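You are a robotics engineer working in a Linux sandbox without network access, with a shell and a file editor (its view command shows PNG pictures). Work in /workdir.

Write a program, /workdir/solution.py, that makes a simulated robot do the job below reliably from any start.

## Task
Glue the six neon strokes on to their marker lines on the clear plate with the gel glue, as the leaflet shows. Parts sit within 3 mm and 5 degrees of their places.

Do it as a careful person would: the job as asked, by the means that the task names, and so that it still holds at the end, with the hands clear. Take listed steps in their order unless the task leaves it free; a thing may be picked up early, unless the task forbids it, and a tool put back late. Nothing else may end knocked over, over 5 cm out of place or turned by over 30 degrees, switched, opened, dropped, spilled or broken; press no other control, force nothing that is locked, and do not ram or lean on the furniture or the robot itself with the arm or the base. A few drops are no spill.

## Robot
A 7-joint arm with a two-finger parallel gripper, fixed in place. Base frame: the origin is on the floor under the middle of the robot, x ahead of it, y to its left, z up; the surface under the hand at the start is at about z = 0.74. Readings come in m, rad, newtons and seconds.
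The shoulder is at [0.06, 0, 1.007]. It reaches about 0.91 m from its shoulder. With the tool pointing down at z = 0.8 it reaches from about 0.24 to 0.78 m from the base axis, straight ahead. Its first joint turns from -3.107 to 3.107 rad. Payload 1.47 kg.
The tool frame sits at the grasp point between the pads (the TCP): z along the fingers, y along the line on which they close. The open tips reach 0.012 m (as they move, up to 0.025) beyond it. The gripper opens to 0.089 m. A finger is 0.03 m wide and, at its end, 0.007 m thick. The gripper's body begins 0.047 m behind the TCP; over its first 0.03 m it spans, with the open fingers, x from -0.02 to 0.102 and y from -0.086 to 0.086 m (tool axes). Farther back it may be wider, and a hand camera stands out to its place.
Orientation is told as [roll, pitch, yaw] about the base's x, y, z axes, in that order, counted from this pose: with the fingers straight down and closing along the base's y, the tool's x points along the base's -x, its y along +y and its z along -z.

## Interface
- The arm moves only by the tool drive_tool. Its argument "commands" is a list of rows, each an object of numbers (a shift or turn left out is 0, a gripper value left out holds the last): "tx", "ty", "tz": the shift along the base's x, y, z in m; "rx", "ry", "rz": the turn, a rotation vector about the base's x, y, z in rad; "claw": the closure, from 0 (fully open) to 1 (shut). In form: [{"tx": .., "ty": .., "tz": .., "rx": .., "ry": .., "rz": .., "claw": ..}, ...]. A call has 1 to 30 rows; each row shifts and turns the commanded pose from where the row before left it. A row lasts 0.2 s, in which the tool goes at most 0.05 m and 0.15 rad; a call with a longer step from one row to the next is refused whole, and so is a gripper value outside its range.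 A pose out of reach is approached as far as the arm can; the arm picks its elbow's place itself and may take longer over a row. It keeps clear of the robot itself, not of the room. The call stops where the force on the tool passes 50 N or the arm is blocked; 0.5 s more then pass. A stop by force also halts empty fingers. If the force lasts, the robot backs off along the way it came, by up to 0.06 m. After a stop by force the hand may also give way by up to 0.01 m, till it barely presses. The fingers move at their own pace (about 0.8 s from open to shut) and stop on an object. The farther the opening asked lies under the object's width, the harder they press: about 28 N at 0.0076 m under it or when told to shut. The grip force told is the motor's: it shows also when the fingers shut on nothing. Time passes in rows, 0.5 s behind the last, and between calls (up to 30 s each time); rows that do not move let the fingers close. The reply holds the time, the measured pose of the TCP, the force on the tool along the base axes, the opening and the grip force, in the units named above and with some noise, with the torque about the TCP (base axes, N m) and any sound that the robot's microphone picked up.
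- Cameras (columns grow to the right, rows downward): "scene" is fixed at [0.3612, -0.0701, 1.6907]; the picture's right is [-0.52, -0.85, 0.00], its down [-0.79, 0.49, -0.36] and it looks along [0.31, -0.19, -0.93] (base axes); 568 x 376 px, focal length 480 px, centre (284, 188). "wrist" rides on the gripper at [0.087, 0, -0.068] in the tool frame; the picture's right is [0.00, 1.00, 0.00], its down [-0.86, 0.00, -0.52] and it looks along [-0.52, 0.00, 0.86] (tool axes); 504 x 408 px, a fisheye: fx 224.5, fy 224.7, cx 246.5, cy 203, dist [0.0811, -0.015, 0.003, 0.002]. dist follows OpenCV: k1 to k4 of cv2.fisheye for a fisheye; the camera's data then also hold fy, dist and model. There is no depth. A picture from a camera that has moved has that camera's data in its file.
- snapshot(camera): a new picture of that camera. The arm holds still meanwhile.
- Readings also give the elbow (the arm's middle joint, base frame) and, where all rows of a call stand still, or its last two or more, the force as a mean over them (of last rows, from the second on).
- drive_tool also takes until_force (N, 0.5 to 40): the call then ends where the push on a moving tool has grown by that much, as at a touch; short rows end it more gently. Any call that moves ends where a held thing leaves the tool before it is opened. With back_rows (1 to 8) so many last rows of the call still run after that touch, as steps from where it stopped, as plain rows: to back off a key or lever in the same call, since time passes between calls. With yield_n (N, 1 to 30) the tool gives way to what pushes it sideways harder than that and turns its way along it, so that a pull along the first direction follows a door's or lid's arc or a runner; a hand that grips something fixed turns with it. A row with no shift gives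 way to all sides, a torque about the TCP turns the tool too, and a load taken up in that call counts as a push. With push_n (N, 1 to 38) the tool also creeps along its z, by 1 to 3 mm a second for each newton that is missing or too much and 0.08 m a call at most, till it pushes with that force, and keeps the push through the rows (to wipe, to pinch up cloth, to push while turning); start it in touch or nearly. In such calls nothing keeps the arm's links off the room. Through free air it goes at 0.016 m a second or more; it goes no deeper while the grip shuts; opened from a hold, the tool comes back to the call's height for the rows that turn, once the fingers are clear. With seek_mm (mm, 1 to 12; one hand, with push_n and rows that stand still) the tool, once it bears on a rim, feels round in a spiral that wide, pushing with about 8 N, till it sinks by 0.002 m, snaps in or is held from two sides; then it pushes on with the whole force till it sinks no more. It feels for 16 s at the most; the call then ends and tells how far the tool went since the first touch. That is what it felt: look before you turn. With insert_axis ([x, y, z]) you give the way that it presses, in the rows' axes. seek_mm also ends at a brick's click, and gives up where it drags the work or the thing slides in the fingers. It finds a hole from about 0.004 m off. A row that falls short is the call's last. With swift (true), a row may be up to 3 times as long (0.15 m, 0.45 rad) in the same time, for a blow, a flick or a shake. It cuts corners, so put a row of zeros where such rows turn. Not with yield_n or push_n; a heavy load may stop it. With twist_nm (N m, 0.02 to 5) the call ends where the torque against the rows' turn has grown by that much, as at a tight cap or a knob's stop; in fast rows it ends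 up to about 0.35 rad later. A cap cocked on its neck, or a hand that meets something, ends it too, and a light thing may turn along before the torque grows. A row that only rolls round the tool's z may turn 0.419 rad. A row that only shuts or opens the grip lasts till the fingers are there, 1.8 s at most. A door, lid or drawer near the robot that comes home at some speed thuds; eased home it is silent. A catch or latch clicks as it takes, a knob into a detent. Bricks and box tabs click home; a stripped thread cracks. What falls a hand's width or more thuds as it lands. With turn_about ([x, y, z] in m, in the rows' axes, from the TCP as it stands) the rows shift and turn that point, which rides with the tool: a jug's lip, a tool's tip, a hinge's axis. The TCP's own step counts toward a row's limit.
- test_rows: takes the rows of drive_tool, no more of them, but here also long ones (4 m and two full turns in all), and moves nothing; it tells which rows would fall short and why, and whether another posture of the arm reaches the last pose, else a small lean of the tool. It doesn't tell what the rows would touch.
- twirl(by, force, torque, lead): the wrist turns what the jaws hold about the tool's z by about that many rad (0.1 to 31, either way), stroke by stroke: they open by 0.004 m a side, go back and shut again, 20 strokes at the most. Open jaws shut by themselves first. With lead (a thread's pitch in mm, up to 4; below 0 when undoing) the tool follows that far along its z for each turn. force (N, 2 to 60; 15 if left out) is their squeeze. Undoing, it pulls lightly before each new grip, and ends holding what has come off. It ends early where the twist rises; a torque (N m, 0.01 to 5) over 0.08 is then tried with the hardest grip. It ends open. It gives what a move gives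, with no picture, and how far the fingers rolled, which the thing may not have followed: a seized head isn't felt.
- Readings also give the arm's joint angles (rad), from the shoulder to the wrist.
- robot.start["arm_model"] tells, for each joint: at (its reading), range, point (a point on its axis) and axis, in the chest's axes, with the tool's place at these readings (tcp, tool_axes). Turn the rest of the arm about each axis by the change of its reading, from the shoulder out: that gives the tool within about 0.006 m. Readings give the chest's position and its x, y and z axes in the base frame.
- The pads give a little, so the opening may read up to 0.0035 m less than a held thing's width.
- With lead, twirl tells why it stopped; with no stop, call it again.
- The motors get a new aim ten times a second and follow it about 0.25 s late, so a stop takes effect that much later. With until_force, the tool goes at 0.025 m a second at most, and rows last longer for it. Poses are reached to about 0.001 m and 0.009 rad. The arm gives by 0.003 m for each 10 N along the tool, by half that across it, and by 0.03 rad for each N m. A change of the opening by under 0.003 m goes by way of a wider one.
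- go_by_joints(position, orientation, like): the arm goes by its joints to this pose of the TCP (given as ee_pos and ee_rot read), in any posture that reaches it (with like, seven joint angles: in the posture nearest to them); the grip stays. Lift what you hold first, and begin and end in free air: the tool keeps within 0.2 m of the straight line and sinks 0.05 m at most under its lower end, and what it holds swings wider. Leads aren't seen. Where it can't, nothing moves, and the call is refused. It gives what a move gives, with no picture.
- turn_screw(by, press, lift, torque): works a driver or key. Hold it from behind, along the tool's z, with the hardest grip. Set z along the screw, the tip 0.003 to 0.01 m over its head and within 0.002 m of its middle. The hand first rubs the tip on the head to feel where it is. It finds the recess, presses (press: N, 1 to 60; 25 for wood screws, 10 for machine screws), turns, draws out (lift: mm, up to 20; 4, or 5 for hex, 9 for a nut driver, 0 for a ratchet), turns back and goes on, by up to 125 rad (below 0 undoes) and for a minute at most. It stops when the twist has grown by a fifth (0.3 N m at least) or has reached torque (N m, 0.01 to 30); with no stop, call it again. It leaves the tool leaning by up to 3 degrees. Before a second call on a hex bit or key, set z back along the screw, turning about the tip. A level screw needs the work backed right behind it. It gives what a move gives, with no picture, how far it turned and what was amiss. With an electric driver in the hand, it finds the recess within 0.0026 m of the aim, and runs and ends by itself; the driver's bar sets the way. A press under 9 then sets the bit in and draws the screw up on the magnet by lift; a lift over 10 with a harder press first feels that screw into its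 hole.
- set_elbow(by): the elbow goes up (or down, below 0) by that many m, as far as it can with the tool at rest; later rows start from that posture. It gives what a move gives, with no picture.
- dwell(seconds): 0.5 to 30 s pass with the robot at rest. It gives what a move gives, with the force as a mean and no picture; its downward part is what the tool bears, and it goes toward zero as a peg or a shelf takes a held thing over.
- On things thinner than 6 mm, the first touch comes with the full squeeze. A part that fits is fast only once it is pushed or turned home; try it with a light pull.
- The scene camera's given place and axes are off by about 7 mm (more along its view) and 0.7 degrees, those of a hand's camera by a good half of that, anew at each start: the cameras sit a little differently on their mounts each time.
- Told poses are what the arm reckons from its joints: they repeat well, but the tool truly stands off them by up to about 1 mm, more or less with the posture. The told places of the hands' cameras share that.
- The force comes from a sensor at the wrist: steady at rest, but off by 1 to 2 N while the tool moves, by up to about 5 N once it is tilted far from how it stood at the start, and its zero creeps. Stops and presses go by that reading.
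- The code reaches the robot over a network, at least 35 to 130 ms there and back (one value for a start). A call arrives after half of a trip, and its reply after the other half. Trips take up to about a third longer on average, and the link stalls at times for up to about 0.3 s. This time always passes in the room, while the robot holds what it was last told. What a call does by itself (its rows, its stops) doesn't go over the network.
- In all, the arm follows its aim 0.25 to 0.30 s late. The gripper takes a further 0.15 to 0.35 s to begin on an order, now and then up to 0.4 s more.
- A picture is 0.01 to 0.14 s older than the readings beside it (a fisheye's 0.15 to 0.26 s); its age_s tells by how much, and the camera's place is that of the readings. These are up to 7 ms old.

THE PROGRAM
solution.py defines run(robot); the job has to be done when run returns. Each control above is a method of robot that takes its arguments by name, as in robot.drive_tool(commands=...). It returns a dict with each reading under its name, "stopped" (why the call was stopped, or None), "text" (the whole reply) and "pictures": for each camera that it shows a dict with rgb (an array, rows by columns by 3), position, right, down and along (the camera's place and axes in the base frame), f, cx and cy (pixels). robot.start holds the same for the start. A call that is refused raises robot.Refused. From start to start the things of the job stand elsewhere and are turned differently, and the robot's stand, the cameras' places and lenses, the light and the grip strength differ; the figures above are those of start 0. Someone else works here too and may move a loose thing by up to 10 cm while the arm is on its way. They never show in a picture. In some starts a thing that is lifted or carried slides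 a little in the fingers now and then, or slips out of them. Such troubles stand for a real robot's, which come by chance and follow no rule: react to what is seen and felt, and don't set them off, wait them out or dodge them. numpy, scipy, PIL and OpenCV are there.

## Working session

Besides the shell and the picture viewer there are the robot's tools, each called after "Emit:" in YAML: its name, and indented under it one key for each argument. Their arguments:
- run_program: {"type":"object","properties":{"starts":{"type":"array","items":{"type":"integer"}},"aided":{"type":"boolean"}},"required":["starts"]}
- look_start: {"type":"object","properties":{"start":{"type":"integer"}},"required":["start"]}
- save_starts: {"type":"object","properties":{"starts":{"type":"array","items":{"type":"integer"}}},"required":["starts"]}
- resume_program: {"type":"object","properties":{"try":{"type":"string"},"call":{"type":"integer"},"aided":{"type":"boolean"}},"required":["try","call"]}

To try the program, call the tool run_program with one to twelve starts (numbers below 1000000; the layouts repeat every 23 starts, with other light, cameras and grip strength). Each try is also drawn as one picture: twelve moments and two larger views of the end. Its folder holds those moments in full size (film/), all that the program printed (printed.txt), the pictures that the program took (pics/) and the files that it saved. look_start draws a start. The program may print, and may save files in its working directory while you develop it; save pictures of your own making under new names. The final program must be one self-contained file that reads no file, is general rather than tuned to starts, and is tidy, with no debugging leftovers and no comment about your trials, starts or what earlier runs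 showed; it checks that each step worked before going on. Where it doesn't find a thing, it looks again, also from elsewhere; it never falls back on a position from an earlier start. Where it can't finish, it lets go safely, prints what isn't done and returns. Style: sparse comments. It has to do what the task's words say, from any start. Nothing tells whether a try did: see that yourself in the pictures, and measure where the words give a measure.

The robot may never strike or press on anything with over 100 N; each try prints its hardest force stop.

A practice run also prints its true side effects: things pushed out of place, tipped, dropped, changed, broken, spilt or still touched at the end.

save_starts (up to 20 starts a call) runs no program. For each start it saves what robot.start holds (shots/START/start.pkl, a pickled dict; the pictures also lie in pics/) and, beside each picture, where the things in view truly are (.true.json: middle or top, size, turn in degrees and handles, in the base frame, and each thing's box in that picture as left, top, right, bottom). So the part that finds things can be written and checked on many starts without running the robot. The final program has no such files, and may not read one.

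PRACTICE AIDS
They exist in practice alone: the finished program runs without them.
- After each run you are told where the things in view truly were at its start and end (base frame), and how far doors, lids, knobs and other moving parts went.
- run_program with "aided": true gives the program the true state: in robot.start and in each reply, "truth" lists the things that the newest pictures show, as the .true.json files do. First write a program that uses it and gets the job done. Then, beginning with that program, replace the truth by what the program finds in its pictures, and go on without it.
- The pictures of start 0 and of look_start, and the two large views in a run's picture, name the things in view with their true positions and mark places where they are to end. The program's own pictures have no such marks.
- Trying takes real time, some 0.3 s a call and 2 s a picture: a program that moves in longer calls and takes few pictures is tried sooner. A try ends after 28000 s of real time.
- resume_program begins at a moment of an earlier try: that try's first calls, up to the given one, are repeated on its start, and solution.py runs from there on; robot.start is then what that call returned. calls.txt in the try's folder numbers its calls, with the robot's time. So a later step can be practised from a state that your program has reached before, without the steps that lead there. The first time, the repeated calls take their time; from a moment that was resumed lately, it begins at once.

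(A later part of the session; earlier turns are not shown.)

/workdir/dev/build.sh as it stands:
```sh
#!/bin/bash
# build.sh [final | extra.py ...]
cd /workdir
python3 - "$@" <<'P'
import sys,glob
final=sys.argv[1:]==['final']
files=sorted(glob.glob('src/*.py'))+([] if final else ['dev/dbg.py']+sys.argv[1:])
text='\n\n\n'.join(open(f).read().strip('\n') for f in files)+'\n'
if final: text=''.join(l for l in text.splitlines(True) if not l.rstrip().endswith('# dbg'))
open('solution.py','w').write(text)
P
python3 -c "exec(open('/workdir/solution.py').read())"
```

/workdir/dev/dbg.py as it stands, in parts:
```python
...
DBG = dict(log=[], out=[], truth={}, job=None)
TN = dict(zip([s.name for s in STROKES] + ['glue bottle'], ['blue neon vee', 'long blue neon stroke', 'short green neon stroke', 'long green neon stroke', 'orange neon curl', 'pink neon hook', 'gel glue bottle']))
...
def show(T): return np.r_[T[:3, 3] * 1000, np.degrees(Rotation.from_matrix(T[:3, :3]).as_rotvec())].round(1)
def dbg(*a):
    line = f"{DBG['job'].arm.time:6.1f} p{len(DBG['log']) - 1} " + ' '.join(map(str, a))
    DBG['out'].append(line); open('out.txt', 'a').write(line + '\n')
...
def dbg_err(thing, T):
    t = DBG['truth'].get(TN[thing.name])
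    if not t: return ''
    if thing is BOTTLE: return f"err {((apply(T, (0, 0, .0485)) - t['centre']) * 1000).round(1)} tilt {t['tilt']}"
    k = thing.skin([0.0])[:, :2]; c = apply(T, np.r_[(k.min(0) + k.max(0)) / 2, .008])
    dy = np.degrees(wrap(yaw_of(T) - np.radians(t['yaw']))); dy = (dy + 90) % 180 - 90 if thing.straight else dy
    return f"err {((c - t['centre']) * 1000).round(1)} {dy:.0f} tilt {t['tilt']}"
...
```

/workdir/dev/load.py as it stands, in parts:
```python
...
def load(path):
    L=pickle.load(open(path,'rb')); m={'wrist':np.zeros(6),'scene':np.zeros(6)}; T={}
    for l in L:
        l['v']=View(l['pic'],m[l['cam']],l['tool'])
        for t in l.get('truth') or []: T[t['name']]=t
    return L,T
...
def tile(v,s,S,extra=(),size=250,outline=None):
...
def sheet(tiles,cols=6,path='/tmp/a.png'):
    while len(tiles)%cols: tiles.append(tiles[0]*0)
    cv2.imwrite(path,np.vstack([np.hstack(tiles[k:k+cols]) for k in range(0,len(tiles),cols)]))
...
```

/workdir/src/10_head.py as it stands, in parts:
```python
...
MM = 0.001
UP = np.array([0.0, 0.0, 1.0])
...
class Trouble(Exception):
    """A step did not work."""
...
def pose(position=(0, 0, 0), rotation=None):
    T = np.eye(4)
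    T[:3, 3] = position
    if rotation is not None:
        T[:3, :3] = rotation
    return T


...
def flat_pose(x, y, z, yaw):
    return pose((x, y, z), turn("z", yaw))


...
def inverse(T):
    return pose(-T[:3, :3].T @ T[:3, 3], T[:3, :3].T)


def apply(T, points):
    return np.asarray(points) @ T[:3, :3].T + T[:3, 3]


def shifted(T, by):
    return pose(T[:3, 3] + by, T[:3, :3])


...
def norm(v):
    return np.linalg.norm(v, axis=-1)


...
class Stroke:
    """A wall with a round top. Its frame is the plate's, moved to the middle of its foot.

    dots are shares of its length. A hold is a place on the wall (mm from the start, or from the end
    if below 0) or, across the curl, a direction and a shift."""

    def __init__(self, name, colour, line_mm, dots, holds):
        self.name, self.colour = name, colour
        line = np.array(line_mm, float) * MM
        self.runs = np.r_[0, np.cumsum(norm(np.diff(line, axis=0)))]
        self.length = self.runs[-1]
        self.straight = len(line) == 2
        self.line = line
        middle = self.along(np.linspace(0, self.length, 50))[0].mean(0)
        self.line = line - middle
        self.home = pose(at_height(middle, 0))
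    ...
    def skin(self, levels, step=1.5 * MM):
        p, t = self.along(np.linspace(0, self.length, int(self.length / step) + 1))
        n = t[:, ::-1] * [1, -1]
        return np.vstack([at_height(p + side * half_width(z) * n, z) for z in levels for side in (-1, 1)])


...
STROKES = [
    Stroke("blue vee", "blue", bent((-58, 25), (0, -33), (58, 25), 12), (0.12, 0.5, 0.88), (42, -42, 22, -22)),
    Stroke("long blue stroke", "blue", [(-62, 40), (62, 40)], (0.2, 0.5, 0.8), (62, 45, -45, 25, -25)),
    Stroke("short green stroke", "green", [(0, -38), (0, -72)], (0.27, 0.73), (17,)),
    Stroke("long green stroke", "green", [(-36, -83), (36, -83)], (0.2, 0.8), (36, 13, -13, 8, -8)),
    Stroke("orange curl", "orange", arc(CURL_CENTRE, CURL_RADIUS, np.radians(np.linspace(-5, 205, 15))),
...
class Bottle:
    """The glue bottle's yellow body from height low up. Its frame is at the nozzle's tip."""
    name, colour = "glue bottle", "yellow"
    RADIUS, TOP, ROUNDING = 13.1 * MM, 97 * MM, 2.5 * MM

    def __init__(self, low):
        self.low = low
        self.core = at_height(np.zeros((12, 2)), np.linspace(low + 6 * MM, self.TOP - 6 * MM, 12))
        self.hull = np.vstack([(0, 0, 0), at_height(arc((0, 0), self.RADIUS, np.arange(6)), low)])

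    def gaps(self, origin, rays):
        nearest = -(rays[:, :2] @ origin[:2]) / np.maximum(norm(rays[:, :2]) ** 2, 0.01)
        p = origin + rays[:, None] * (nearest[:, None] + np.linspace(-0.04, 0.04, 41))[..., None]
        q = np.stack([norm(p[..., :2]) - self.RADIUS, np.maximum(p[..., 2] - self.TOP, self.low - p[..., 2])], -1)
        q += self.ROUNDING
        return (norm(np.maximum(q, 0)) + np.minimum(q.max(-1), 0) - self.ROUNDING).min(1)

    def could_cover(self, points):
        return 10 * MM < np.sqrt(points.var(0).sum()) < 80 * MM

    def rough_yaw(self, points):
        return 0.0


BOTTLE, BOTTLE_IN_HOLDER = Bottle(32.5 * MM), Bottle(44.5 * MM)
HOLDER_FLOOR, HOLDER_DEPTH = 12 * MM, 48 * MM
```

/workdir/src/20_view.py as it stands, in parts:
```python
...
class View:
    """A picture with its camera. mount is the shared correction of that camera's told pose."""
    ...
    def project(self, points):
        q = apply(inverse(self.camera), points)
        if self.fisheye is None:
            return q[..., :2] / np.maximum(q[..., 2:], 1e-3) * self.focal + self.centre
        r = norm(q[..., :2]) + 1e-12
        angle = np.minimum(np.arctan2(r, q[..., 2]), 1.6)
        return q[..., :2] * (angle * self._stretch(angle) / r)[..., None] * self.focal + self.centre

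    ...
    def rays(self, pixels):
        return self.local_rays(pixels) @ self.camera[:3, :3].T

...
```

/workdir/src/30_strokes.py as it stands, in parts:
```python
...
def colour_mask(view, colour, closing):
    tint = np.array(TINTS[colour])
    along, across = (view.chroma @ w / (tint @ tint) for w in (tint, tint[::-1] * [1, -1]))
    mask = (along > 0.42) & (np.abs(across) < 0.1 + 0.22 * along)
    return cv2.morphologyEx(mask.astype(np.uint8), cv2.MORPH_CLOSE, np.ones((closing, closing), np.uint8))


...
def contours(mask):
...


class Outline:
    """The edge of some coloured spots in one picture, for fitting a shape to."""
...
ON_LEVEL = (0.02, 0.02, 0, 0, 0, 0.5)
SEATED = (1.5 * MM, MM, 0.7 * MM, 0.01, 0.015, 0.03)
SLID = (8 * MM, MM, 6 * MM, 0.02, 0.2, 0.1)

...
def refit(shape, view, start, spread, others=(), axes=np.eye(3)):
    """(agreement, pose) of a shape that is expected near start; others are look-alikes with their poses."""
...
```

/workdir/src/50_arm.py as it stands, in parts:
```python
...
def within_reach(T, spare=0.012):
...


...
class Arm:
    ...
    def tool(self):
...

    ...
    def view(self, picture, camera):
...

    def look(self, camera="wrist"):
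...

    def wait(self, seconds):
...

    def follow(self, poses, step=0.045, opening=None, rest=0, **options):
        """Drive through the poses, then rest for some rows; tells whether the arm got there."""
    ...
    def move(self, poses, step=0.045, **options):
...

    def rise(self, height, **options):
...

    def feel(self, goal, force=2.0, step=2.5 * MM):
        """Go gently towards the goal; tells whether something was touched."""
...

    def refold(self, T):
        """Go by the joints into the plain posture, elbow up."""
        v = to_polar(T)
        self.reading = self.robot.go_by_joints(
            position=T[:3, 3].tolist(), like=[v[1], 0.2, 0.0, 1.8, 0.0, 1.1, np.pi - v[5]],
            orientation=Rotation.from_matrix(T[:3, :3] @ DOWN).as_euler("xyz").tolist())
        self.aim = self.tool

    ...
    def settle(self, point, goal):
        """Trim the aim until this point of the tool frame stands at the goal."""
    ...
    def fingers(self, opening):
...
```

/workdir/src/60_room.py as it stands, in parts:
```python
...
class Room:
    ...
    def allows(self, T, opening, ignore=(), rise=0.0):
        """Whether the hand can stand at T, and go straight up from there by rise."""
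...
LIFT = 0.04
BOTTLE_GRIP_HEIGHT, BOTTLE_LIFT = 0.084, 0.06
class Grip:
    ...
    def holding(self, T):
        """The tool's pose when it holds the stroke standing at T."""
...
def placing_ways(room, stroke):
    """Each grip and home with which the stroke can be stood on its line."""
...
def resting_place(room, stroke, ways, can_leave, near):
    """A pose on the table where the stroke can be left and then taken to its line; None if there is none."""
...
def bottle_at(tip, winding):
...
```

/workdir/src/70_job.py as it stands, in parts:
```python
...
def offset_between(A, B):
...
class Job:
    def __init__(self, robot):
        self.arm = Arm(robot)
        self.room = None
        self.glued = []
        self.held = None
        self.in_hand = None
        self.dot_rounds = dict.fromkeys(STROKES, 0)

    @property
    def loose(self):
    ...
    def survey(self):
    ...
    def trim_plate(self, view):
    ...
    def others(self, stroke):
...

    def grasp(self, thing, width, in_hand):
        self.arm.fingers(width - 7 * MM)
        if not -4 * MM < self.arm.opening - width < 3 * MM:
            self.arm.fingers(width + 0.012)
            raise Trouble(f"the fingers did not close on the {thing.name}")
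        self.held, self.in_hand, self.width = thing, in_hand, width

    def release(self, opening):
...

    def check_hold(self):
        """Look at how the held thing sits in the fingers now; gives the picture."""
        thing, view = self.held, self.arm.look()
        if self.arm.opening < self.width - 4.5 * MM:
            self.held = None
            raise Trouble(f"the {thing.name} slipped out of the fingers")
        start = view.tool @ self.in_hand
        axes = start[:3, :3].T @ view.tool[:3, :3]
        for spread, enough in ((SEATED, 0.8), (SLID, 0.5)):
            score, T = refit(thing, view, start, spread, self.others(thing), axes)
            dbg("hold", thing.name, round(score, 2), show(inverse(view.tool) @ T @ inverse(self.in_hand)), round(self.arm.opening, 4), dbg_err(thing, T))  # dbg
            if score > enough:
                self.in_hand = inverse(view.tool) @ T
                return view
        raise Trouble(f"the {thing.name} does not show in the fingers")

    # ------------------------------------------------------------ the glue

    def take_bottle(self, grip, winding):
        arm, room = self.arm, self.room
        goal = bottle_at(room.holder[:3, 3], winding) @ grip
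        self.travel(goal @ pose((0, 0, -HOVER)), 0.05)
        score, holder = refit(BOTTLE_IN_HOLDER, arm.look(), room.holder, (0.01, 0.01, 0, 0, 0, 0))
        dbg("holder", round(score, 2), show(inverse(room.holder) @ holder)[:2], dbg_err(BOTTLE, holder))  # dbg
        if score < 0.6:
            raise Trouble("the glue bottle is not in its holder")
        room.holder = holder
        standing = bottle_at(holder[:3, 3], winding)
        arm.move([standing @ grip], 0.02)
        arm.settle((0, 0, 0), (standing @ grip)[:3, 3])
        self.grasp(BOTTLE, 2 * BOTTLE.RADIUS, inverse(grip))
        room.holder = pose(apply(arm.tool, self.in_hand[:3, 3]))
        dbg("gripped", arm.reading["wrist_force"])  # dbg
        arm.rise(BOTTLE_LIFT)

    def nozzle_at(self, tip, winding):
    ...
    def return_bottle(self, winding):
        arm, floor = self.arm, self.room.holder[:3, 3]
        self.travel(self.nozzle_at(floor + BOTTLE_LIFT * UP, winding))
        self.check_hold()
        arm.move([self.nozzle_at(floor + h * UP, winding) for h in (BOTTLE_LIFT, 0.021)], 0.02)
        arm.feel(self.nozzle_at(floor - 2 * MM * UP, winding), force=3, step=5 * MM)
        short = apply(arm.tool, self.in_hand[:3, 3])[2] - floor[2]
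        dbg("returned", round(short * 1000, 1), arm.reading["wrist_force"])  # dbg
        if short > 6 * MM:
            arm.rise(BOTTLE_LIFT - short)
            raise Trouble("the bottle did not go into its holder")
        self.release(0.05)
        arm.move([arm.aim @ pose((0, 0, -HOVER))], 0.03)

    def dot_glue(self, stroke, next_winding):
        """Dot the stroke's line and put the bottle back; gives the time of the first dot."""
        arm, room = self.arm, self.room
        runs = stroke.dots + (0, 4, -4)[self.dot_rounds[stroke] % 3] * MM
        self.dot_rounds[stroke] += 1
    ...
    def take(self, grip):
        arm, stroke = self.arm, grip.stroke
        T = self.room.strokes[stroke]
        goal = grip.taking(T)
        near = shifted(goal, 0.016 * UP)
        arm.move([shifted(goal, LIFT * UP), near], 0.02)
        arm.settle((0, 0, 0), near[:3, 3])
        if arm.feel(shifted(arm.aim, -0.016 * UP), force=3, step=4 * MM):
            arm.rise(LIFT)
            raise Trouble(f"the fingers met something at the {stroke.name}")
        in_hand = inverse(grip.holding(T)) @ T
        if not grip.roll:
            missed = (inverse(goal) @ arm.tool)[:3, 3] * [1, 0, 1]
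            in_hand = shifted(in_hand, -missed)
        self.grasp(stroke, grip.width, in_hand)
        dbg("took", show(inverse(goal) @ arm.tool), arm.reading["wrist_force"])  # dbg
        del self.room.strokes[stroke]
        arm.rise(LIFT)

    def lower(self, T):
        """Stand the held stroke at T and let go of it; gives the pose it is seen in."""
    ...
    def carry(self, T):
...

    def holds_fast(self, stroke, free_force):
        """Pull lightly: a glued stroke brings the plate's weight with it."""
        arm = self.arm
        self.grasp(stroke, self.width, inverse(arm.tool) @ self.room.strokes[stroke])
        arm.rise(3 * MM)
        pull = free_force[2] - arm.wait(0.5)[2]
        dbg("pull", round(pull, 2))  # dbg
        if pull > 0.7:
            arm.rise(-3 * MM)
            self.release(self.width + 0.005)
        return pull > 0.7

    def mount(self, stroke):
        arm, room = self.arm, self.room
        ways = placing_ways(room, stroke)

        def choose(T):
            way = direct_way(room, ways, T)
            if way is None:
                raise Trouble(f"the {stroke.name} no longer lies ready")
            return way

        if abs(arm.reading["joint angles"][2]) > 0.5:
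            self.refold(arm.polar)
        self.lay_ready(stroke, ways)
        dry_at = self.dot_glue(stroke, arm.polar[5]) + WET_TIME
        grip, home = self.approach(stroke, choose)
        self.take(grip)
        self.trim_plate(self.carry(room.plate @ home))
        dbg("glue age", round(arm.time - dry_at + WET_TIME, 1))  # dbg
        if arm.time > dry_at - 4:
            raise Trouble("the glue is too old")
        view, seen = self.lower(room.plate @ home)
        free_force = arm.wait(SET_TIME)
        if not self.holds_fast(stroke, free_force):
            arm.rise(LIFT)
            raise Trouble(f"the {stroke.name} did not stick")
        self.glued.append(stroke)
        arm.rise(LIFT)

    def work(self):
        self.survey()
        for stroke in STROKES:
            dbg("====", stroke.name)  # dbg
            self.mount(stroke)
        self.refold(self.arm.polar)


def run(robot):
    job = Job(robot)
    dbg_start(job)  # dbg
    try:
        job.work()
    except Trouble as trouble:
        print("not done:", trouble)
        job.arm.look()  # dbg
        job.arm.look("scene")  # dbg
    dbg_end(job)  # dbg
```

View /tmp/a.png

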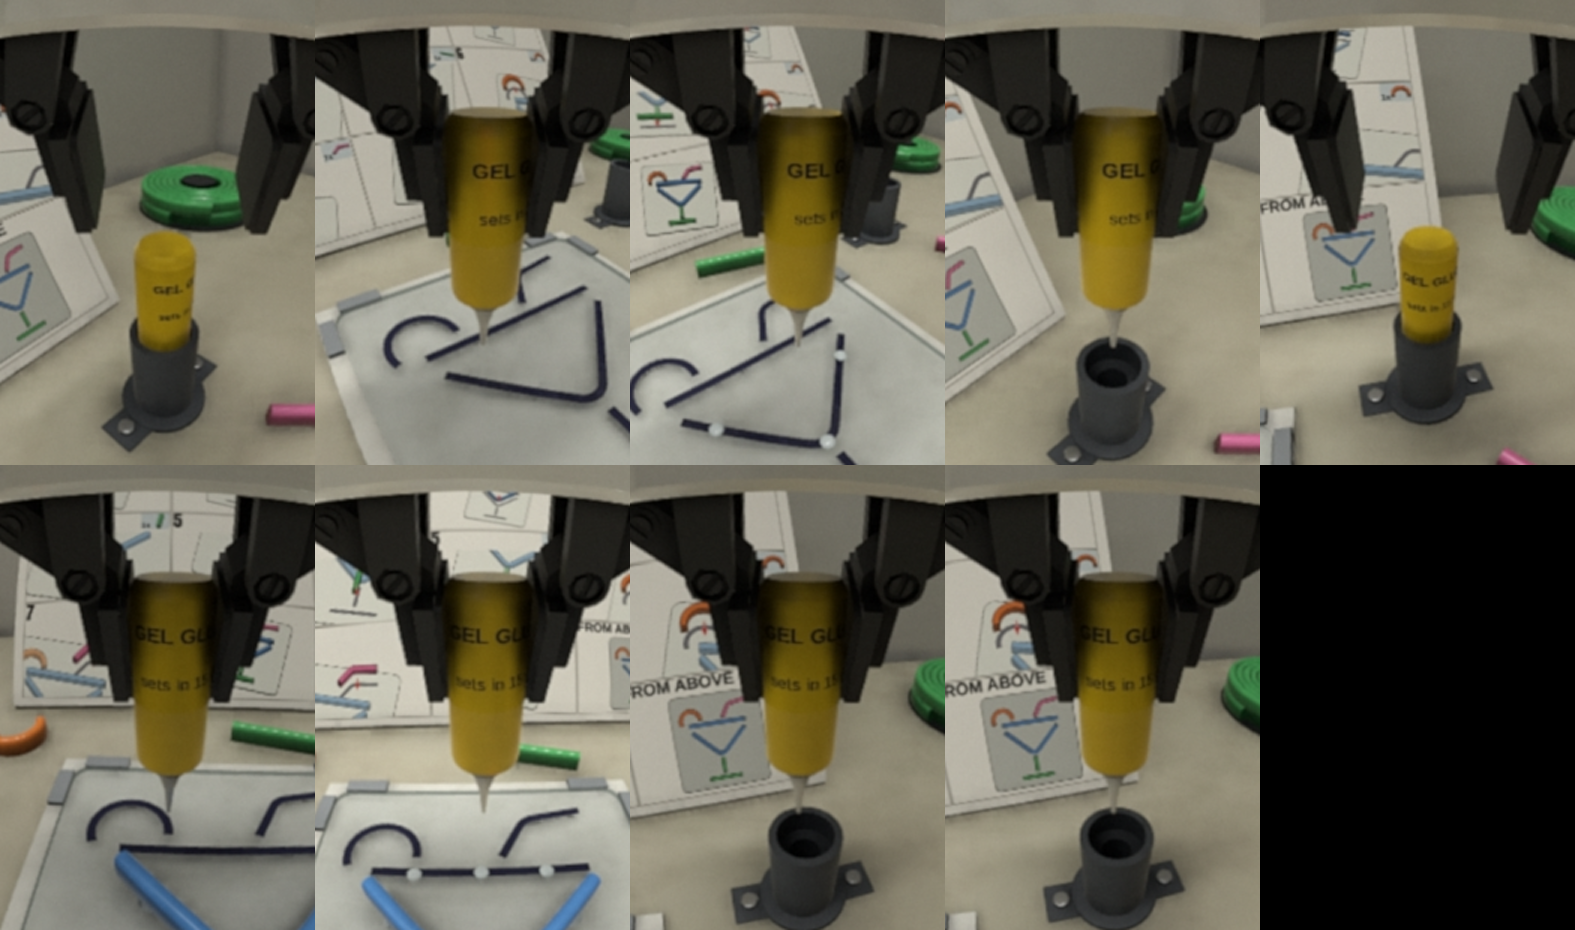

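```bash
cd /workdir; python3 - <<'E'
import re
p='src/70_job.py'; s=open(p).read()
s=s.replace('''        room.holder = holder
        standing = bottle_at(holder[:3, 3], winding)
        arm.move([standing @ grip], 0.02)
        arm.settle((0, 0, 0), (standing @ grip)[:3, 3])
        self.grasp(BOTTLE, 2 * BOTTLE.RADIUS, inverse(grip))
        room.holder = pose(apply(arm.tool, self.in_hand[:3, 3]))
        dbg("gripped", arm.reading["wrist_force"])  # dbg
''','''        if not self.holder_known:
            room.holder, self.holder_known = holder, True
        standing = bottle_at(holder[:3, 3], winding)
        arm.move([standing @ grip], 0.02)
        arm.settle((0, 0, 0), (standing @ grip)[:3, 3])
        self.grasp(BOTTLE, 2 * BOTTLE.RADIUS, standing @ grip, standing)
        dbg("gripped", show(inverse(standing @ grip) @ arm.tool), arm.reading["wrist_force"])  # dbg
''')
s=s.replace('''    def grasp(self, thing, width, in_hand):
        self.arm.fingers(width - 7 * MM)
        if not -4 * MM < self.arm.opening - width < 3 * MM:
            self.arm.fingers(width + 0.012)
            raise Trouble(f"the fingers did not close on the {thing.name}")
        self.held, self.in_hand, self.width = thing, in_hand, width
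''','''    def grasp(self, thing, width, meant, T):
        """Close on the thing at T; the hand was meant to stand at meant, and the pads centre what they close on."""
        self.arm.fingers(width - 7 * MM)
        if not -4 * MM < self.arm.opening - width < 3 * MM:
            self.arm.fingers(width + 0.012)
            raise Trouble(f"the fingers did not close on the {thing.name}")
        missed = np.clip((inverse(meant) @ self.arm.tool)[:3, 3], -2 * MM, 2 * MM) * [1, 0, 1]
        self.held, self.in_hand, self.width = thing, shifted(inverse(meant) @ T, -missed), width
''')
s=s.replace('''        in_hand = inverse(grip.holding(T)) @ T
        if not grip.roll:
            missed = (inverse(goal) @ arm.tool)[:3, 3] * [1, 0, 1]
            in_hand = shifted(in_hand, -missed)
        self.grasp(stroke, grip.width, in_hand)
''','''        self.grasp(stroke, grip.width, goal, goal @ inverse(grip.holding(T)) @ T)
''')
s=s.replace('''self.grasp(stroke, self.width, inverse(arm.tool) @ self.room.strokes[stroke])''','''self.grasp(stroke, self.width, arm.tool, self.room.strokes[stroke])''')
s=s.replace('''            if score > enough:
                self.in_hand = inverse(view.tool) @ T
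                return view
''','''            if score > enough:
                if norm(apply(T, thing.hull) - apply(start, thing.hull)).max() > thing.PLAY:
                    self.in_hand = inverse(view.tool) @ T
                return view
''')
s=s.replace('''        arm.move([self.nozzle_at(floor + h * UP, winding) for h in (BOTTLE_LIFT, 0.021)], 0.02)
        arm.feel(self.nozzle_at(floor - 2 * MM * UP, winding), force=3, step=5 * MM)
        short = apply(arm.tool, self.in_hand[:3, 3])[2] - floor[2]
        dbg("returned", round(short * 1000, 1), arm.reading["wrist_force"])  # dbg
        if short > 6 * MM:
            arm.rise(BOTTLE_LIFT - short)
''','''        arm.move([self.nozzle_at(floor + h * UP, winding) for h in (BOTTLE_LIFT, 0.021)], 0.02)
        arm.settle(self.in_hand[:3, 3], floor + 0.021 * UP)

        def short():
            return apply(arm.tool, self.in_hand[:3, 3])[2] - floor[2]

        arm.feel(shifted(arm.aim, -0.023 * UP), force=3, step=5 * MM)
        dbg("returned", show(inverse(pose(floor)) @ arm.tool @ self.in_hand)[:3], arm.reading["wrist_force"])  # dbg
        if short() > 6 * MM:
            arm.seek_down()
            dbg("sought", show(inverse(pose(floor)) @ arm.tool @ self.in_hand)[:3], arm.reading["text"])  # dbg
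        if short() > 6 * MM:
            arm.rise(BOTTLE_LIFT - short())
''')
s=s.replace('''        self.in_hand = None
''','''        self.in_hand = None
        self.width = 0.0
        self.holder_known = False
''')
open(p,'w').write(s)
p='src/50_arm.py'; s=open(p).read()
s=s.replace('''    def refold(self, T):''','''    def seek_down(self):
        """Feel round on a rim for the hole."""
        self.reading = self.robot.drive_tool(commands=[{"tz": 0.0}] * 3, push_n=5, seek_mm=5, insert_axis=[0, 0, -1])
        self.aim = self.tool

    def refold(self, T):''')
open(p,'w').write(s)
p='src/10_head.py'; s=open(p).read()
s=s.replace('''    if below 0) or, across the curl, a direction and a shift."""

''','''    if below 0) or, across the curl, a direction and a shift."""
    PLAY = 0.0

''')
s=s.replace('''    RADIUS, TOP, ROUNDING = 13.1 * MM, 97 * MM, 2.5 * MM
''','''    RADIUS, TOP, ROUNDING, PLAY = 13.1 * MM, 97 * MM, 2.5 * MM, 2.5 * MM
''')
s=s.replace("Bottle(32.5 * MM)","Bottle(30.5 * MM)")
open(p,'w').write(s)
p='dev/dbg.py'; s=open(p).read()
s=s.replace("t = DBG['truth'].get(TN[thing.name])","t = {t['name']: t for t in DBG['job'].arm.reading.get('truth') or []}.get(TN[thing.name]) and DBG['truth'].get(TN[thing.name]) or DBG['truth'].get(TN[thing.name])")
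open(p,'w').write(s)
E
git init -q . 2>/dev/null; printf 'runs\nshots\npics\nstart0\n' > .gitignore; git add -A >/dev/null; git commit -qm wip; dev/build.sh
```

```text
bash: git: command not found
bash: git: command not found
```

Emit:
run_program:
  starts: [2]
  aided: true

```text
start 2: the program ran to its end; ended at 367 s after 230 calls; force stops 0; side effects: cocktail foot is still touched; picture: runs/019_start2/film.png
truly, at the start (base frame, m): blue neon vee middle [0.683, 0.091, 0.748], turned 148.0 degrees; long blue neon stroke middle [0.464, 0.025, 0.748], turned -80.0 degrees; short green neon stroke middle [0.465, -0.401, 0.748], turned -41.0 degrees; long green neon stroke middle [0.713, -0.223, 0.748], turned 76.0 degrees; orange neon curl middle [0.705, -0.02, 0.748], turned 92.0 degrees; pink neon hook middle [0.608, -0.427, 0.748], turned 27.0 degrees; marked clear plate middle [0.57, -0.18, 0.745], turned -90.0 degrees; gel glue bottle middle [0.685, -0.375, 0.8], turned -90.0 degrees
truly, at the end (base frame, m): blue neon vee middle [0.568, -0.18, 0.755], turned -90.0 degrees; long blue neon stroke middle [0.611, -0.181, 0.755], turned -90.0 degrees; short green neon stroke middle [0.516, -0.18, 0.756], turned -88.0 degrees; long green neon stroke middle [0.488, -0.179, 0.795], turned 90.0 degrees; orange neon curl middle [0.705, -0.02, 0.748], turned 92.0 degrees; pink neon hook middle [0.608, -0.427, 0.748], turned 27.0 degrees; marked clear plate middle [0.571, -0.18, 0.745], turned -90.0 degrees; gel glue bottle middle [0.685, -0.375, 0.8], turned -92.0 degrees; cocktail sign leaflet middle [0.86, -0.204, 0.873], turned -88.0 degrees; scrap tray middle [0.645, 0.235, 0.752], turned -90.0 degrees
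not done: the long green stroke sits too badly in the fingers
```

```bash
cd /workdir/runs/019_start2; cat out.txt
```

```text
  38.7 p9 level 0.7454 fit 0.7449 [-0.17  0.01  0.09]
  40.0 p9 survey [ 570.4 -179.2  745.4    0.     0.   -89.9] found 6 leaflets [[754.4, -191.2, 1.0], [750.4, 260.8, -9.0]] mount [ 3.81  0.31  1.47 -4.46 -1.45 -3.57]
  40.0 p9 ==== blue vee
  50.5 p10 over blue vee 0.99 [1.9 1.3 0.3] err [-0.6  0.6 -1.6] 1 tilt 0 cost 0.62
  55.4 p11 holder 0.94 [0.4 0. ] err [ 0.5  1.4 -1.1] tilt 0
  59.8 p11 gripped [-1.   0.8 -0.2 -0.2 -0.1  0.2] [-0.2, 0.2, 1.0]
  63.6 p12 hold glue bottle 0.88 [-1.3  0.5  3.   0.2 -0.8 -0.8] 0.026 err [ 2.4 -0.1 -3.9] tilt 0
  63.6 p12 plate 129 [-0.2  0.2 -0. ]
  66.6 p12 dot [-0.   0.7 -2.2] [-0.2, 0.5, 0.9]
  70.1 p12 dot [-0.1 -0.1 -2.2] [-0.1, 0.6, 0.9]
  73.5 p12 dot [ 0.8  0.2 -2. ] [-0.3, 0.4, 0.9]
  75.4 p13 hold glue bottle 0.95 [ 0.2 -0.1  0.3 -0.1 -1.2  0.5] 0.026 err [ 2.4 -1.5 -3.5] tilt 2
  75.4 p13 dots seen 3 of 3
  77.6 p14 hold glue bottle 0.97 [ 0.3 -0.6  0.5 -0.2 -1.2  0.5] 0.026 err [ 2.3 -1.8 -4.9] tilt 1
  81.7 p14 returned [ 0.6  0.2 11.4] [-0.3, 0.4, 0.6]
  88.2 p14 sought [ 3.4 -3.4 -1.6] time_s: 88.2
ee_pos: [0.6874, -0.3744, 0.8357]
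ee_rot: [-0.005, -0.403, -0.846]
wrist_force: [-0.5, 0.1, 1.6]
mean force: [-0.69, -0.23, 4.38]
torque: [-0.04, -0.02, -0.01]
opening: 0.026
gripper_force: 12.0
joint angles: [-0.7, 0.819, 0.255, 1.381, -0.529, 0.628, -2.473]
elbow: [0.2589, -0.1499, 1.1699]
joints allow a turn about the tool's z of: [6.283, -0.698]
the tool went since the first touch: [0.0022, -0.0009, -0.0129]
chest position: [-0.0, 0.0001, 1.0071]
chest axes: [[1.0, 0.0, 0.0], [0.0, 1.0, 0.0], [0.0, 0.0, 1.0]]
stopped in row 3: it sank and bears again, or is held from two sides; the commanded pose is now the measured one
  95.6 p15 over blue vee 0.98 [0.  0.2 0. ] err [-0.7  0.4 -1.6] 1 tilt 0 cost 0.25
  99.8 p15 took [-0.3  0.7  0.1 -0.1 -0.1 -0.2] [0.0, 0.2, 0.2]
 105.4 p16 hold blue vee 0.86 [ 0.2  0.5 -1.7 -0.7 -2.8 -0. ] 0.0081 err [ 0.8  0.3 -0.1] 0 tilt 0
 105.4 p16 plate 86 [-0.1 -0.1 -0. ]
 105.4 p16 glue age 40.4
 107.8 p16 down [-0.3  0.   3.9 -0.1 -0.1  0.2] [-0.1, 0.2, -0.3]
 109.2 p17 stands 0.9 [ 0.5  0.1 -0.2] err [ 0.5 -0.4 -1.6] -0 tilt 0
 129.4 p17 pull 2.19
 132.7 p17 ==== long blue stroke
 140.5 p18 over long blue stroke 0.99 [2.9 1.5 0.1] err [-0.3  0.9 -1.6] -0 tilt 0 cost 0.0
 145.5 p19 holder 0.97 [0. 0.] err [ 0.5  0.4 -1.1] tilt 0
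 149.3 p19 gripped [-0.  -0.5  0.2 -0.1  0.1  0. ] [-0.1, 0.5, 0.3]
 152.9 p20 hold glue bottle 0.95 [-0.4 -0.3  3.1 -0.1 -0.7  0.2] 0.026 err [ 2.1  0.7 -3.6] tilt 0
 152.9 p20 plate 69 [-0.3  0.1  0.2]
 156.1 p20 dot [ 0.2 -0.8 -2.4] [0.1, 0.5, 0.4]
 159.6 p20 dot [-0.1 -0.2 -2.5] [-0.3, 0.4, 0.5]
 162.8 p20 dot [ 0.3  0.3 -2.5] [0.2, 0.5, 0.2]
 164.3 p21 hold glue bottle 0.94 [-0.3 -0.   0.4  0.1 -0.4 -0.5] 0.026 err [ 3.   0.5 -4.3] tilt 1
 164.3 p21 dots seen 3 of 3
 167.3 p22 hold glue bottle 0.95 [ 0.2  0.3  0.   0.1 -1.4 -0.3] 0.026 err [ 2.8 -0.7 -4.4] tilt 1
 171.6 p22 returned [ 1.5 -0.4 -0.4] [2.1, -1.0, 0.8]
 185.4 p23 over long blue stroke 0.99 [ 1.  -0.  -0.2] err [-0.2 -0.1 -1.6] -0 tilt 0 cost 0.0
 191.3 p23 took [ 0.  -0.   0.8 -0.2 -0.1 -0. ] [-0.2, 0.1, 0.1]
 194.5 p24 hold long blue stroke 0.95 [ 1.5  0.7 -0.   0.2 -0.9  0.1] 0.0081 err [ 0.8  1.  -1.9] 0 tilt 0
 194.5 p24 plate 50 [ 1.9 -0.4 -0.1]
 194.5 p24 glue age 40.2
 198.2 p24 down [-0.1  0.3  0.5  0.1 -0.1 -0.1] [-0.1, 0.3, 0.5]
 199.3 p25 stands 0.98 [ 0.2  0.4 -0.2] err [ 0.6  0.4 -1.6] -0 tilt 0
 219.6 p25 pull 2.36
 222.5 p25 ==== short green stroke
 230.4 p26 over short green stroke 0.83 [ 1.  -0.3  0. ] err [-0.2  0.4 -1.6] -0 tilt 0 cost 0.0
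 233.8 p27 holder 0.96 [-1.4  0.6] err [-0.9  1.  -1.1] tilt 0
 237.4 p27 gripped [-0.  -0.2  0.  -0.   0.1 -0.1] [-0.2, 0.7, -0.1]
 240.8 p28 hold glue bottle 0.84 [-1.7 -0.4  3.2 -0.1 -1.1  0.4] 0.0257 err [ 3.3 -0.3 -3.2] tilt 0
 240.8 p28 plate 41 [-0.3  0.6 -0. ]
 243.8 p28 dot [ 0.4 -0.6 -1.9] [0.2, 0.5, 0.0]
 246.8 p28 dot [ 0.3  1.1 -1.8] [-0.2, 0.5, 0.4]
 248.1 p29 hold glue bottle 0.95 [ 0.8  0.5 -0.   0.1 -1.  -0.2] 0.0257 err [ 2.8 -0.2 -3.5] tilt 2
 248.1 p29 dots seen 2 of 2
 250.7 p30 hold glue bottle 0.94 [ 1.8  0.9  0.5  0.1 -1.  -0.4] 0.0257 err [ 2.8  0.1 -4.5] tilt 2
 254.0 p30 returned [-0.  -0.1 11.4] [0.2, 0.2, 0.2]
 261.1 p30 sought [ 2.7 -2.6 -2.3] time_s: 261.1
ee_pos: [0.6851, -0.3754, 0.8344]
ee_rot: [0.0, -0.386, -0.232]
wrist_force: [-0.1, 0.5, 0.5]
mean force: [-0.08, 0.62, 3.73]
torque: [-0.07, 0.0, -0.03]
opening: 0.0257
gripper_force: 12.6
joint angles: [-0.246, 0.862, -0.454, 1.354, 0.707, 0.705, 2.398]
elbow: [0.2999, -0.0838, 1.1619]
joints allow a turn about the tool's z of: [0.698, -6.283]
the tool went since the first touch: [0.0019, -0.0028, -0.0139]
chest position: [-0.0, 0.0001, 1.0071]
chest axes: [[1.0, 0.0, 0.0], [0.0, 1.0, 0.0], [0.0, 0.0, 1.0]]
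stopped in row 3: it sank and bears again, or is held from two sides; the commanded pose is now the measured one
 266.7 p31 over short green stroke 0.99 [ 0.4 -0.6  0.5] err [-0.1  1.1 -1.6] 0 tilt 0 cost 0.0
 271.0 p31 took [ 0.4 -0.5 -0.1  0.   0.   0.1] [-0.1, 0.3, 0.1]
 274.3 p32 hold short green stroke 0.89 [ 0.3 -0.6 -0.8 -0.1 -0.7  1.9] 0.0081 err [ 0.3 -0.4 -0.8] -2 tilt 2
 274.3 p32 plate 28 [-0.3  0.   0. ]
 274.3 p32 glue age 32.1
 278.5 p32 down [-0.4 -0.5  1.7 -0.1 -0.2  0.2] [0.4, 0.0, -0.1]
 279.7 p33 stands 0.95 [-0.1 -0.9  2.2] err [ 0.7 -0.2 -2.6] 0 tilt 1
 299.9 p33 pull 2.4
 302.9 p33 ==== long green stroke
 315.4 p34 over long green stroke 0.95 [ 1.4 -0.8  0.1] err [-0.4 -0.5 -1.6] 0 tilt 0 cost 0.25
 319.4 p35 holder 0.97 [-0.4 -0.9] err [ 0.1  1.5 -1.1] tilt 0
 323.1 p35 gripped [-0.1  0.4  0.3  0.1  0.2  0.1] [-0.1, 0.3, 0.7]
 327.0 p36 hold glue bottle 0.83 [-1.6  0.1  2.3 -0.2 -0.8  0.6] 0.0257 err [ 1.2 -0.7 -3.4] tilt 0
 327.0 p36 plate 29 [-0.3  0.4  0. ]
 330.0 p36 dot [ 1.   0.6 -0.5] [-0.3, 0.4, 0.5]
 333.0 p36 dot [ 0.2 -0.3 -0.4] [-0.2, 0.2, 1.0]
 334.6 p37 hold glue bottle 0.95 [ 1.4  0.5 -0.3  0.1 -1.3 -0.4] 0.0257 err [ 1.9  0.2 -2.7] tilt 3
 334.6 p37 dots seen 2 of 2
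 337.4 p38 hold glue bottle 0.95 [ 1.   0.6 -0.2  0.2 -1.4 -0.8] 0.0257 err [ 1.8 -1.2 -3.9] tilt 3
 340.0 p38 returned [-0.3  0.5 12.1] [0.7, 0.1, 1.0]
 352.9 p38 sought [ 1.6 -3.2 -1.4] time_s: 352.9
ee_pos: [0.6872, -0.3758, 0.8344]
ee_rot: [-0.017, -0.368, -0.82]
wrist_force: [-0.6, 0.6, 1.3]
mean force: [-0.16, -0.79, 4.68]
torque: [-0.01, 0.01, -0.01]
opening: 0.0257
gripper_force: 11.8
joint angles: [-0.998, 0.984, 0.764, 1.288, -0.997, 0.869, -2.327]
elbow: [0.234, -0.203, 1.137]
joints allow a turn about the tool's z of: [6.283, -0.698]
the tool went since the first touch: [0.0034, -0.004, -0.0136]
chest position: [-0.0, 0.0001, 1.0071]
chest axes: [[1.0, 0.0, 0.0], [0.0, 1.0, 0.0], [0.0, 0.0, 1.0]]
stopped in row 3: it sank and bears again, or is held from two sides; the commanded pose is now the measured one
 359.1 p39 over long green stroke 0.94 [ 1.2  0.5 -0.2] err [-0.2 -1.8 -1.6] -0 tilt 0 cost 0.25
 363.4 p39 took [-0.1  0.8 -0.4 -0.  -0.1 -0.2] [0.1, 0.2, 0.0]
 366.6 p40 hold long green stroke 0.72 [ 1.8  0.8 -0.4  0.3 -0.5 -0.1] 0.0081 err [ 0.9  0.3 -0.7] 0 tilt 1
 366.6 p40 hold long green stroke 0.94 [  8.1   1.5 -11.2   0.4   5.4   0.4] 0.0081 err [1.3 9.  7.8] -0 tilt 1
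 366.6 p40 plate 29 [-0.3  0.4  0.1]
 366.6 p40 glue age 37.9
```

```bash
cd /workdir; cat >> dev/load.py <<'E'
BYNAME={s.name:s for s in STROKES+[BOTTLE]}
def runlog(n):
    L=pickle.load(open(glob.glob(f'/workdir/runs/{n:03d}_*/log.pkl' if isinstance(n,int) else f'/workdir/runs/{n}/log.pkl')[0],'rb'))
    for l in L:
        l['v']=View(l['pic'],l['mount'] if l['cam']=='wrist' else np.zeros(6),l['tool']); l['T']={t['name']:t for t in l.get('truth') or []}
    return L
E
cat > dev/t18.py <<'E'
exec(open('/workdir/dev/load.py').read())
L=runlog(19); tiles=[]
for k in (16,24,32,40):
    l=L[k]; s=BYNAME[l['held']]; v=l['v']; S=v.tool@l['in_hand']
    tiles.append(tile(v,s,S,size=380))
    m=colour_mask(v,s.colour,7); v2=copy(v); v2.rgb=(v.rgb*(0.4+0.6*m[...,None])).astype(np.uint8)
    o=Outline(v,m,contours(m)); px=v.project(o.origin+o.rays[~o.doubtful])
    tiles.append(tile(v2,s,S,size=380,outline=px))
sheet(tiles,4)
E
python3 dev/t18.py
```

```text
(no output)
```

View /tmp/a.png

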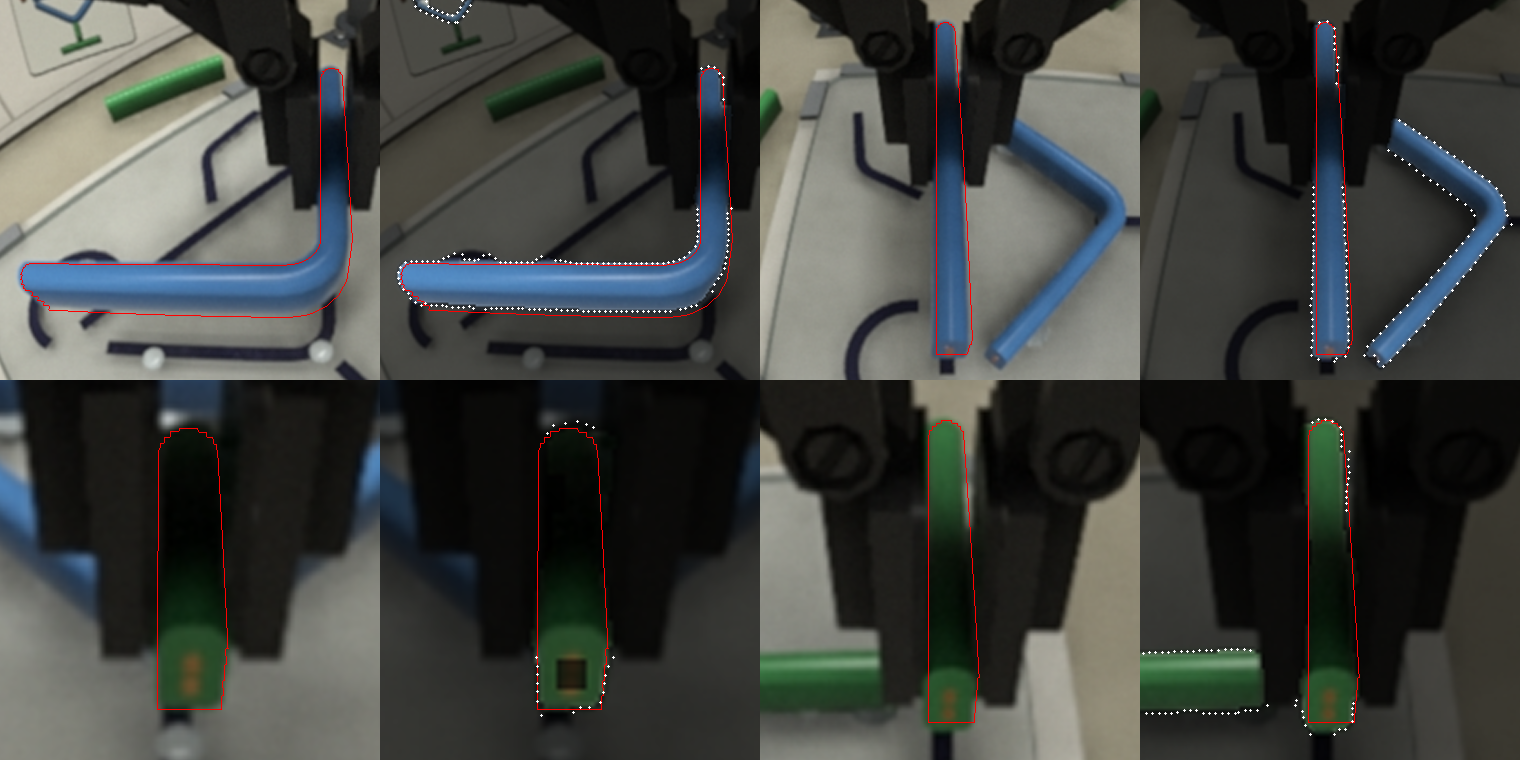

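```bash
cd /workdir; cat > dev/t19.py <<'E'
exec(open('/workdir/dev/load.py').read())
L=runlog(19); L2=runlog(18); tiles=[]
for l in [L[k] for k in (12,20,28,36)]+[L2[12],L2[20]]:
    s=BOTTLE; v=l['v']; S=v.tool@l['in_hand']
    m=colour_mask(v,s.colour,7)
    o=Outline(v,m,contours(m)); px=v.project(o.origin+o.rays[~o.doubtful])
    px=px[norm(px-v.project(apply(S,(0,0,.06))))<110]
    tiles.append(tile(v,s,S,size=520,outline=px))
sheet(tiles,3)
E
python3 dev/t19.py
```

```text
(no output)
```

View /tmp/a.png

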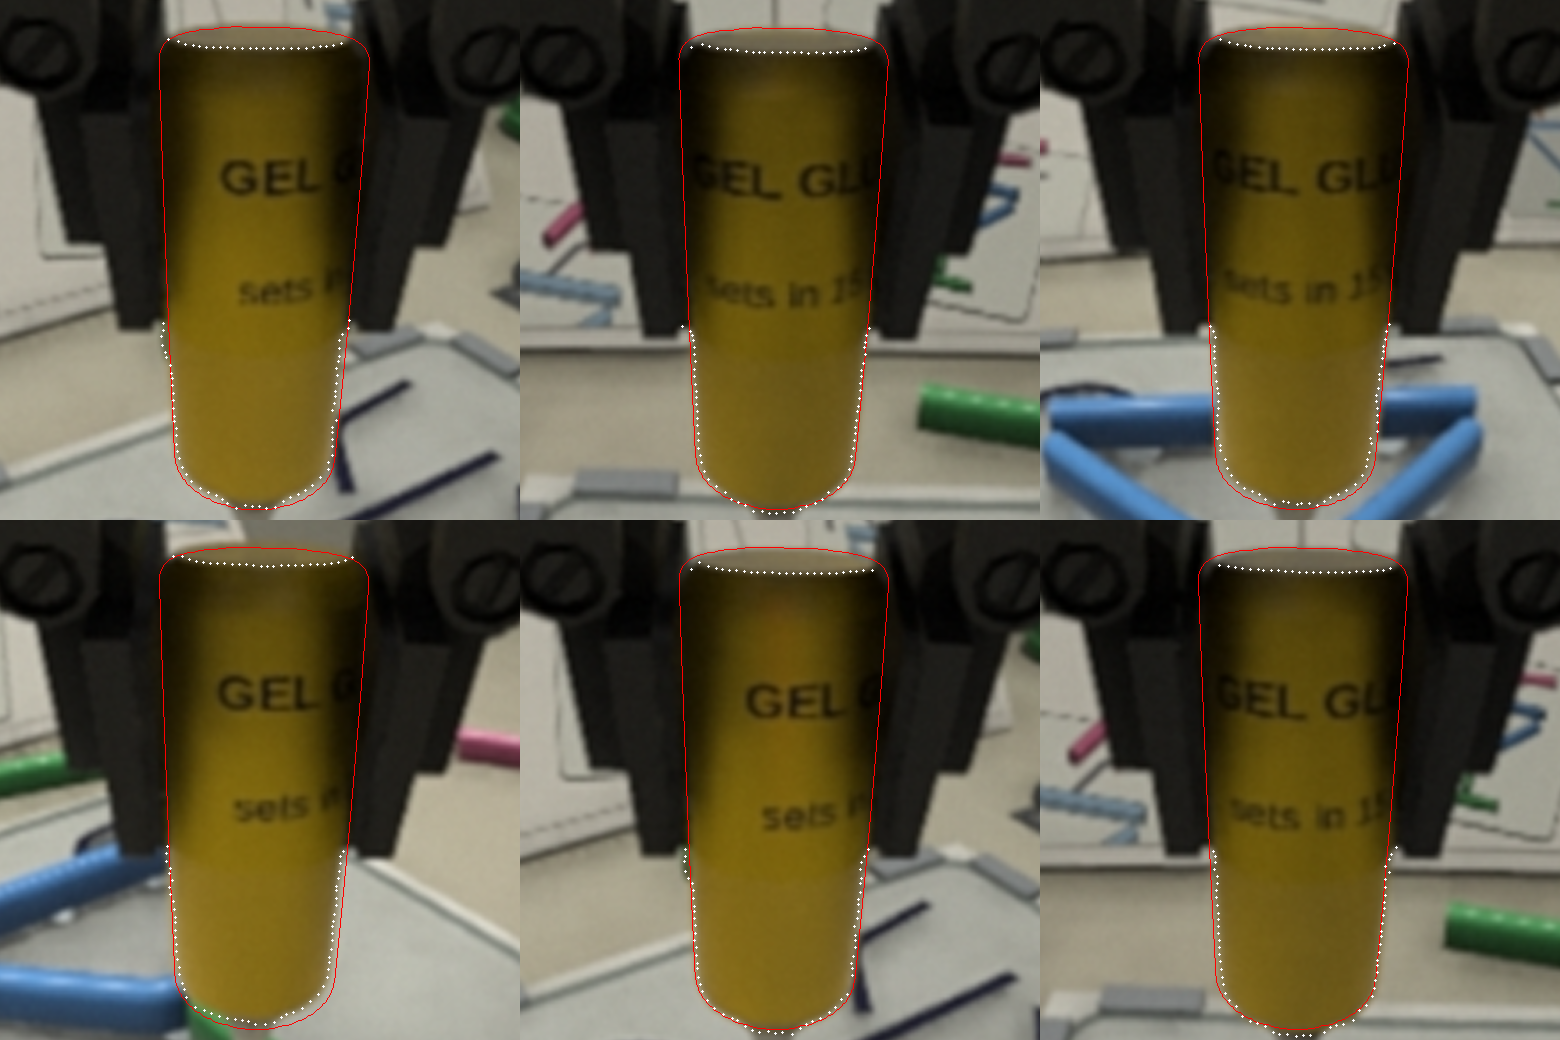

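```bash
cd /workdir; mkdir -p bak; cp -r src bak/src_$(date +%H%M); python3 - <<'E'
p='src/70_job.py'; s=open(p).read()
a=s.index('    def check_hold(self):'); b=s.index('    # ------------------------------------------------------------ the glue')
s=s[:a]+'''    def check_hold(self):
        """Look whether the held thing has slid in the fingers; gives the picture."""
        thing, view = self.held, self.arm.look()
        if not self.still_holding():
            raise Trouble(f"the {thing.name} slipped out of the fingers")
        start = view.tool @ self.in_hand
        score, T = refit(thing, view, start, SLID, self.others(thing), start[:3, :3].T @ view.tool[:3, :3])
        moved = norm(view.project(apply(T, thing.hull)) - view.project(apply(start, thing.hull))).max()
        dbg("hold", thing.name, round(score, 2), "px", round(moved, 1), show(inverse(view.tool) @ T @ inverse(self.in_hand)), round(self.arm.opening, 4), "old", dbg_err(thing, start), "new", dbg_err(thing, T))  # dbg
        if score < 0.5:
            raise Trouble(f"the {thing.name} does not show in the fingers")
        if moved > 7:
            self.in_hand = inverse(view.tool) @ T
        return view

    def still_holding(self):
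        if self.arm.opening < self.width - 4.5 * MM:
            self.held = None
        return self.held is not None

'''+s[b:]
s=s.replace('''        view, seen = self.lower(room.plate @ home)
        free_force''','''        self.stand_on_line(stroke, home)
        free_force''')
s=s.replace('''    def holds_fast(''','''    def stand_on_line(self, stroke, home):
        """Stand the held stroke on its line, and set it right while the glue is wet."""
        for tries_left in (2, 1, 0):
            view, seen = self.lower(self.room.plate @ home)
            self.trim_plate(view)
            distance, angle = offset_between(self.room.plate @ home, seen)
            dbg("off", round(distance * 1000, 1), round(np.degrees(angle), 1), dbg_true(stroke))  # dbg
            if not tries_left or distance < 1.6 * MM and angle < 0.05:
                return
            self.grasp(stroke, self.width, self.arm.tool, seen)
            self.arm.rise(3 * MM)

    def holds_fast(''')
a=s.index('    def work(self):'); b=s.index('def run(robot):')
s=s[:a]+'''    # ------------------------------------------------------------ the whole job

    def lay_aside(self):
        room, stroke = self.room, self.held

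        def can_leave(T):
            return room.allows(T @ inverse(self.in_hand), round(self.width + 0.005, 3), [stroke], LIFT)

        rest = resting_place(room, stroke, placing_ways(room, stroke), can_leave, self.arm.tool[:3, 3])
        if rest is None:
            raise Trouble(f"there is no room to put the {stroke.name} down")
        self.carry(rest)
        self.lower(rest)

    def empty_hand(self):
        """Put away whatever is held and lift the hand clear."""
        arm = self.arm
        arm.wait(0.5)
        if self.still_holding():
            if self.held is BOTTLE:
                self.return_bottle(self.winding)
            else:
                self.lay_aside()
        lift = self.room.table + 0.09 - arm.aim[2, 3]
        if lift > 0:
            arm.follow([within_reach(shifted(arm.aim, lift * UP))], 0.02)

    def work(self):
        self.survey()
        for stroke in STROKES:
            dbg("====", stroke.name)  # dbg
            for tries_left in range(4, -1, -1):
                try:
                    self.empty_hand()
                    self.mount(stroke)
                    break
                except Trouble as trouble:
                    dbg("TROUBLE", trouble, "|", self.arm.reading["text"][-200:].replace("\\n", " "))  # dbg
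                    self.arm.look()  # dbg
                    self.arm.look("scene")  # dbg
                    if not tries_left:
                        raise
                    print(f"{trouble}; trying again")
        self.refold(self.arm.polar)


'''+s[b:]
s=s.replace('''        self.holder_known = False
''','''        self.holder_known = False
        self.winding = 0.0
''')
s=s.replace('''arm.reading["text"])  # dbg''','''arm.reading["stopped"])  # dbg''')
open(p,'w').write(s)
p='src/10_head.py'; s=open(p).read()
s=s.replace("    PLAY = 0.0\n","")
s=s.replace('''    RADIUS, TOP, ROUNDING, PLAY = 13.1 * MM, 97 * MM, 2.5 * MM, 2.5 * MM

    def __init__(self, low):
        self.low = low
''','''    RADIUS, TOP, ROUNDING = 12.8 * MM, 97 * MM, 2.5 * MM

    def __init__(self, low, high):
        self.low, self.high = low, high
''').replace("p[..., 2] - self.TOP","p[..., 2] - self.high").replace("from height low up","between two heights")
s=s.replace("Bottle(30.5 * MM), Bottle(44.5 * MM)","Bottle(30.5 * MM, 94.5 * MM), Bottle(44.5 * MM, Bottle.TOP)")
open(p,'w').write(s)
p='src/30_strokes.py'; s=open(p).read()
s=s.replace('''SEATED = (1.5 * MM, MM, 0.7 * MM, 0.01, 0.015, 0.03)
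SLID = (8 * MM, MM, 6 * MM, 0.02, 0.2, 0.1)''','''SLID = (5 * MM, MM, 3 * MM, 0.02, 0.1, 0.04)''')
open(p,'w').write(s)
E
cat >> dev/dbg.py <<'E'
def dbg_true(stroke):
    t, p = DBG['truth'].get(TN[stroke.name]), DBG['truth'].get('marked clear plate')
    if not t or not p: return ''
    k = stroke.skin([0.0])[:, :2]; c = apply(flat_pose(*p['centre'], np.radians(p['yaw'])) @ stroke.home, np.r_[(k.min(0) + k.max(0)) / 2, .01])
    return f"TRUE {((t['centre'] - c) * 1000).round(1)} {t['yaw'] - p['yaw']} tilt {t['tilt']}"
E
dev/build.sh
```

```text
(no output)
```

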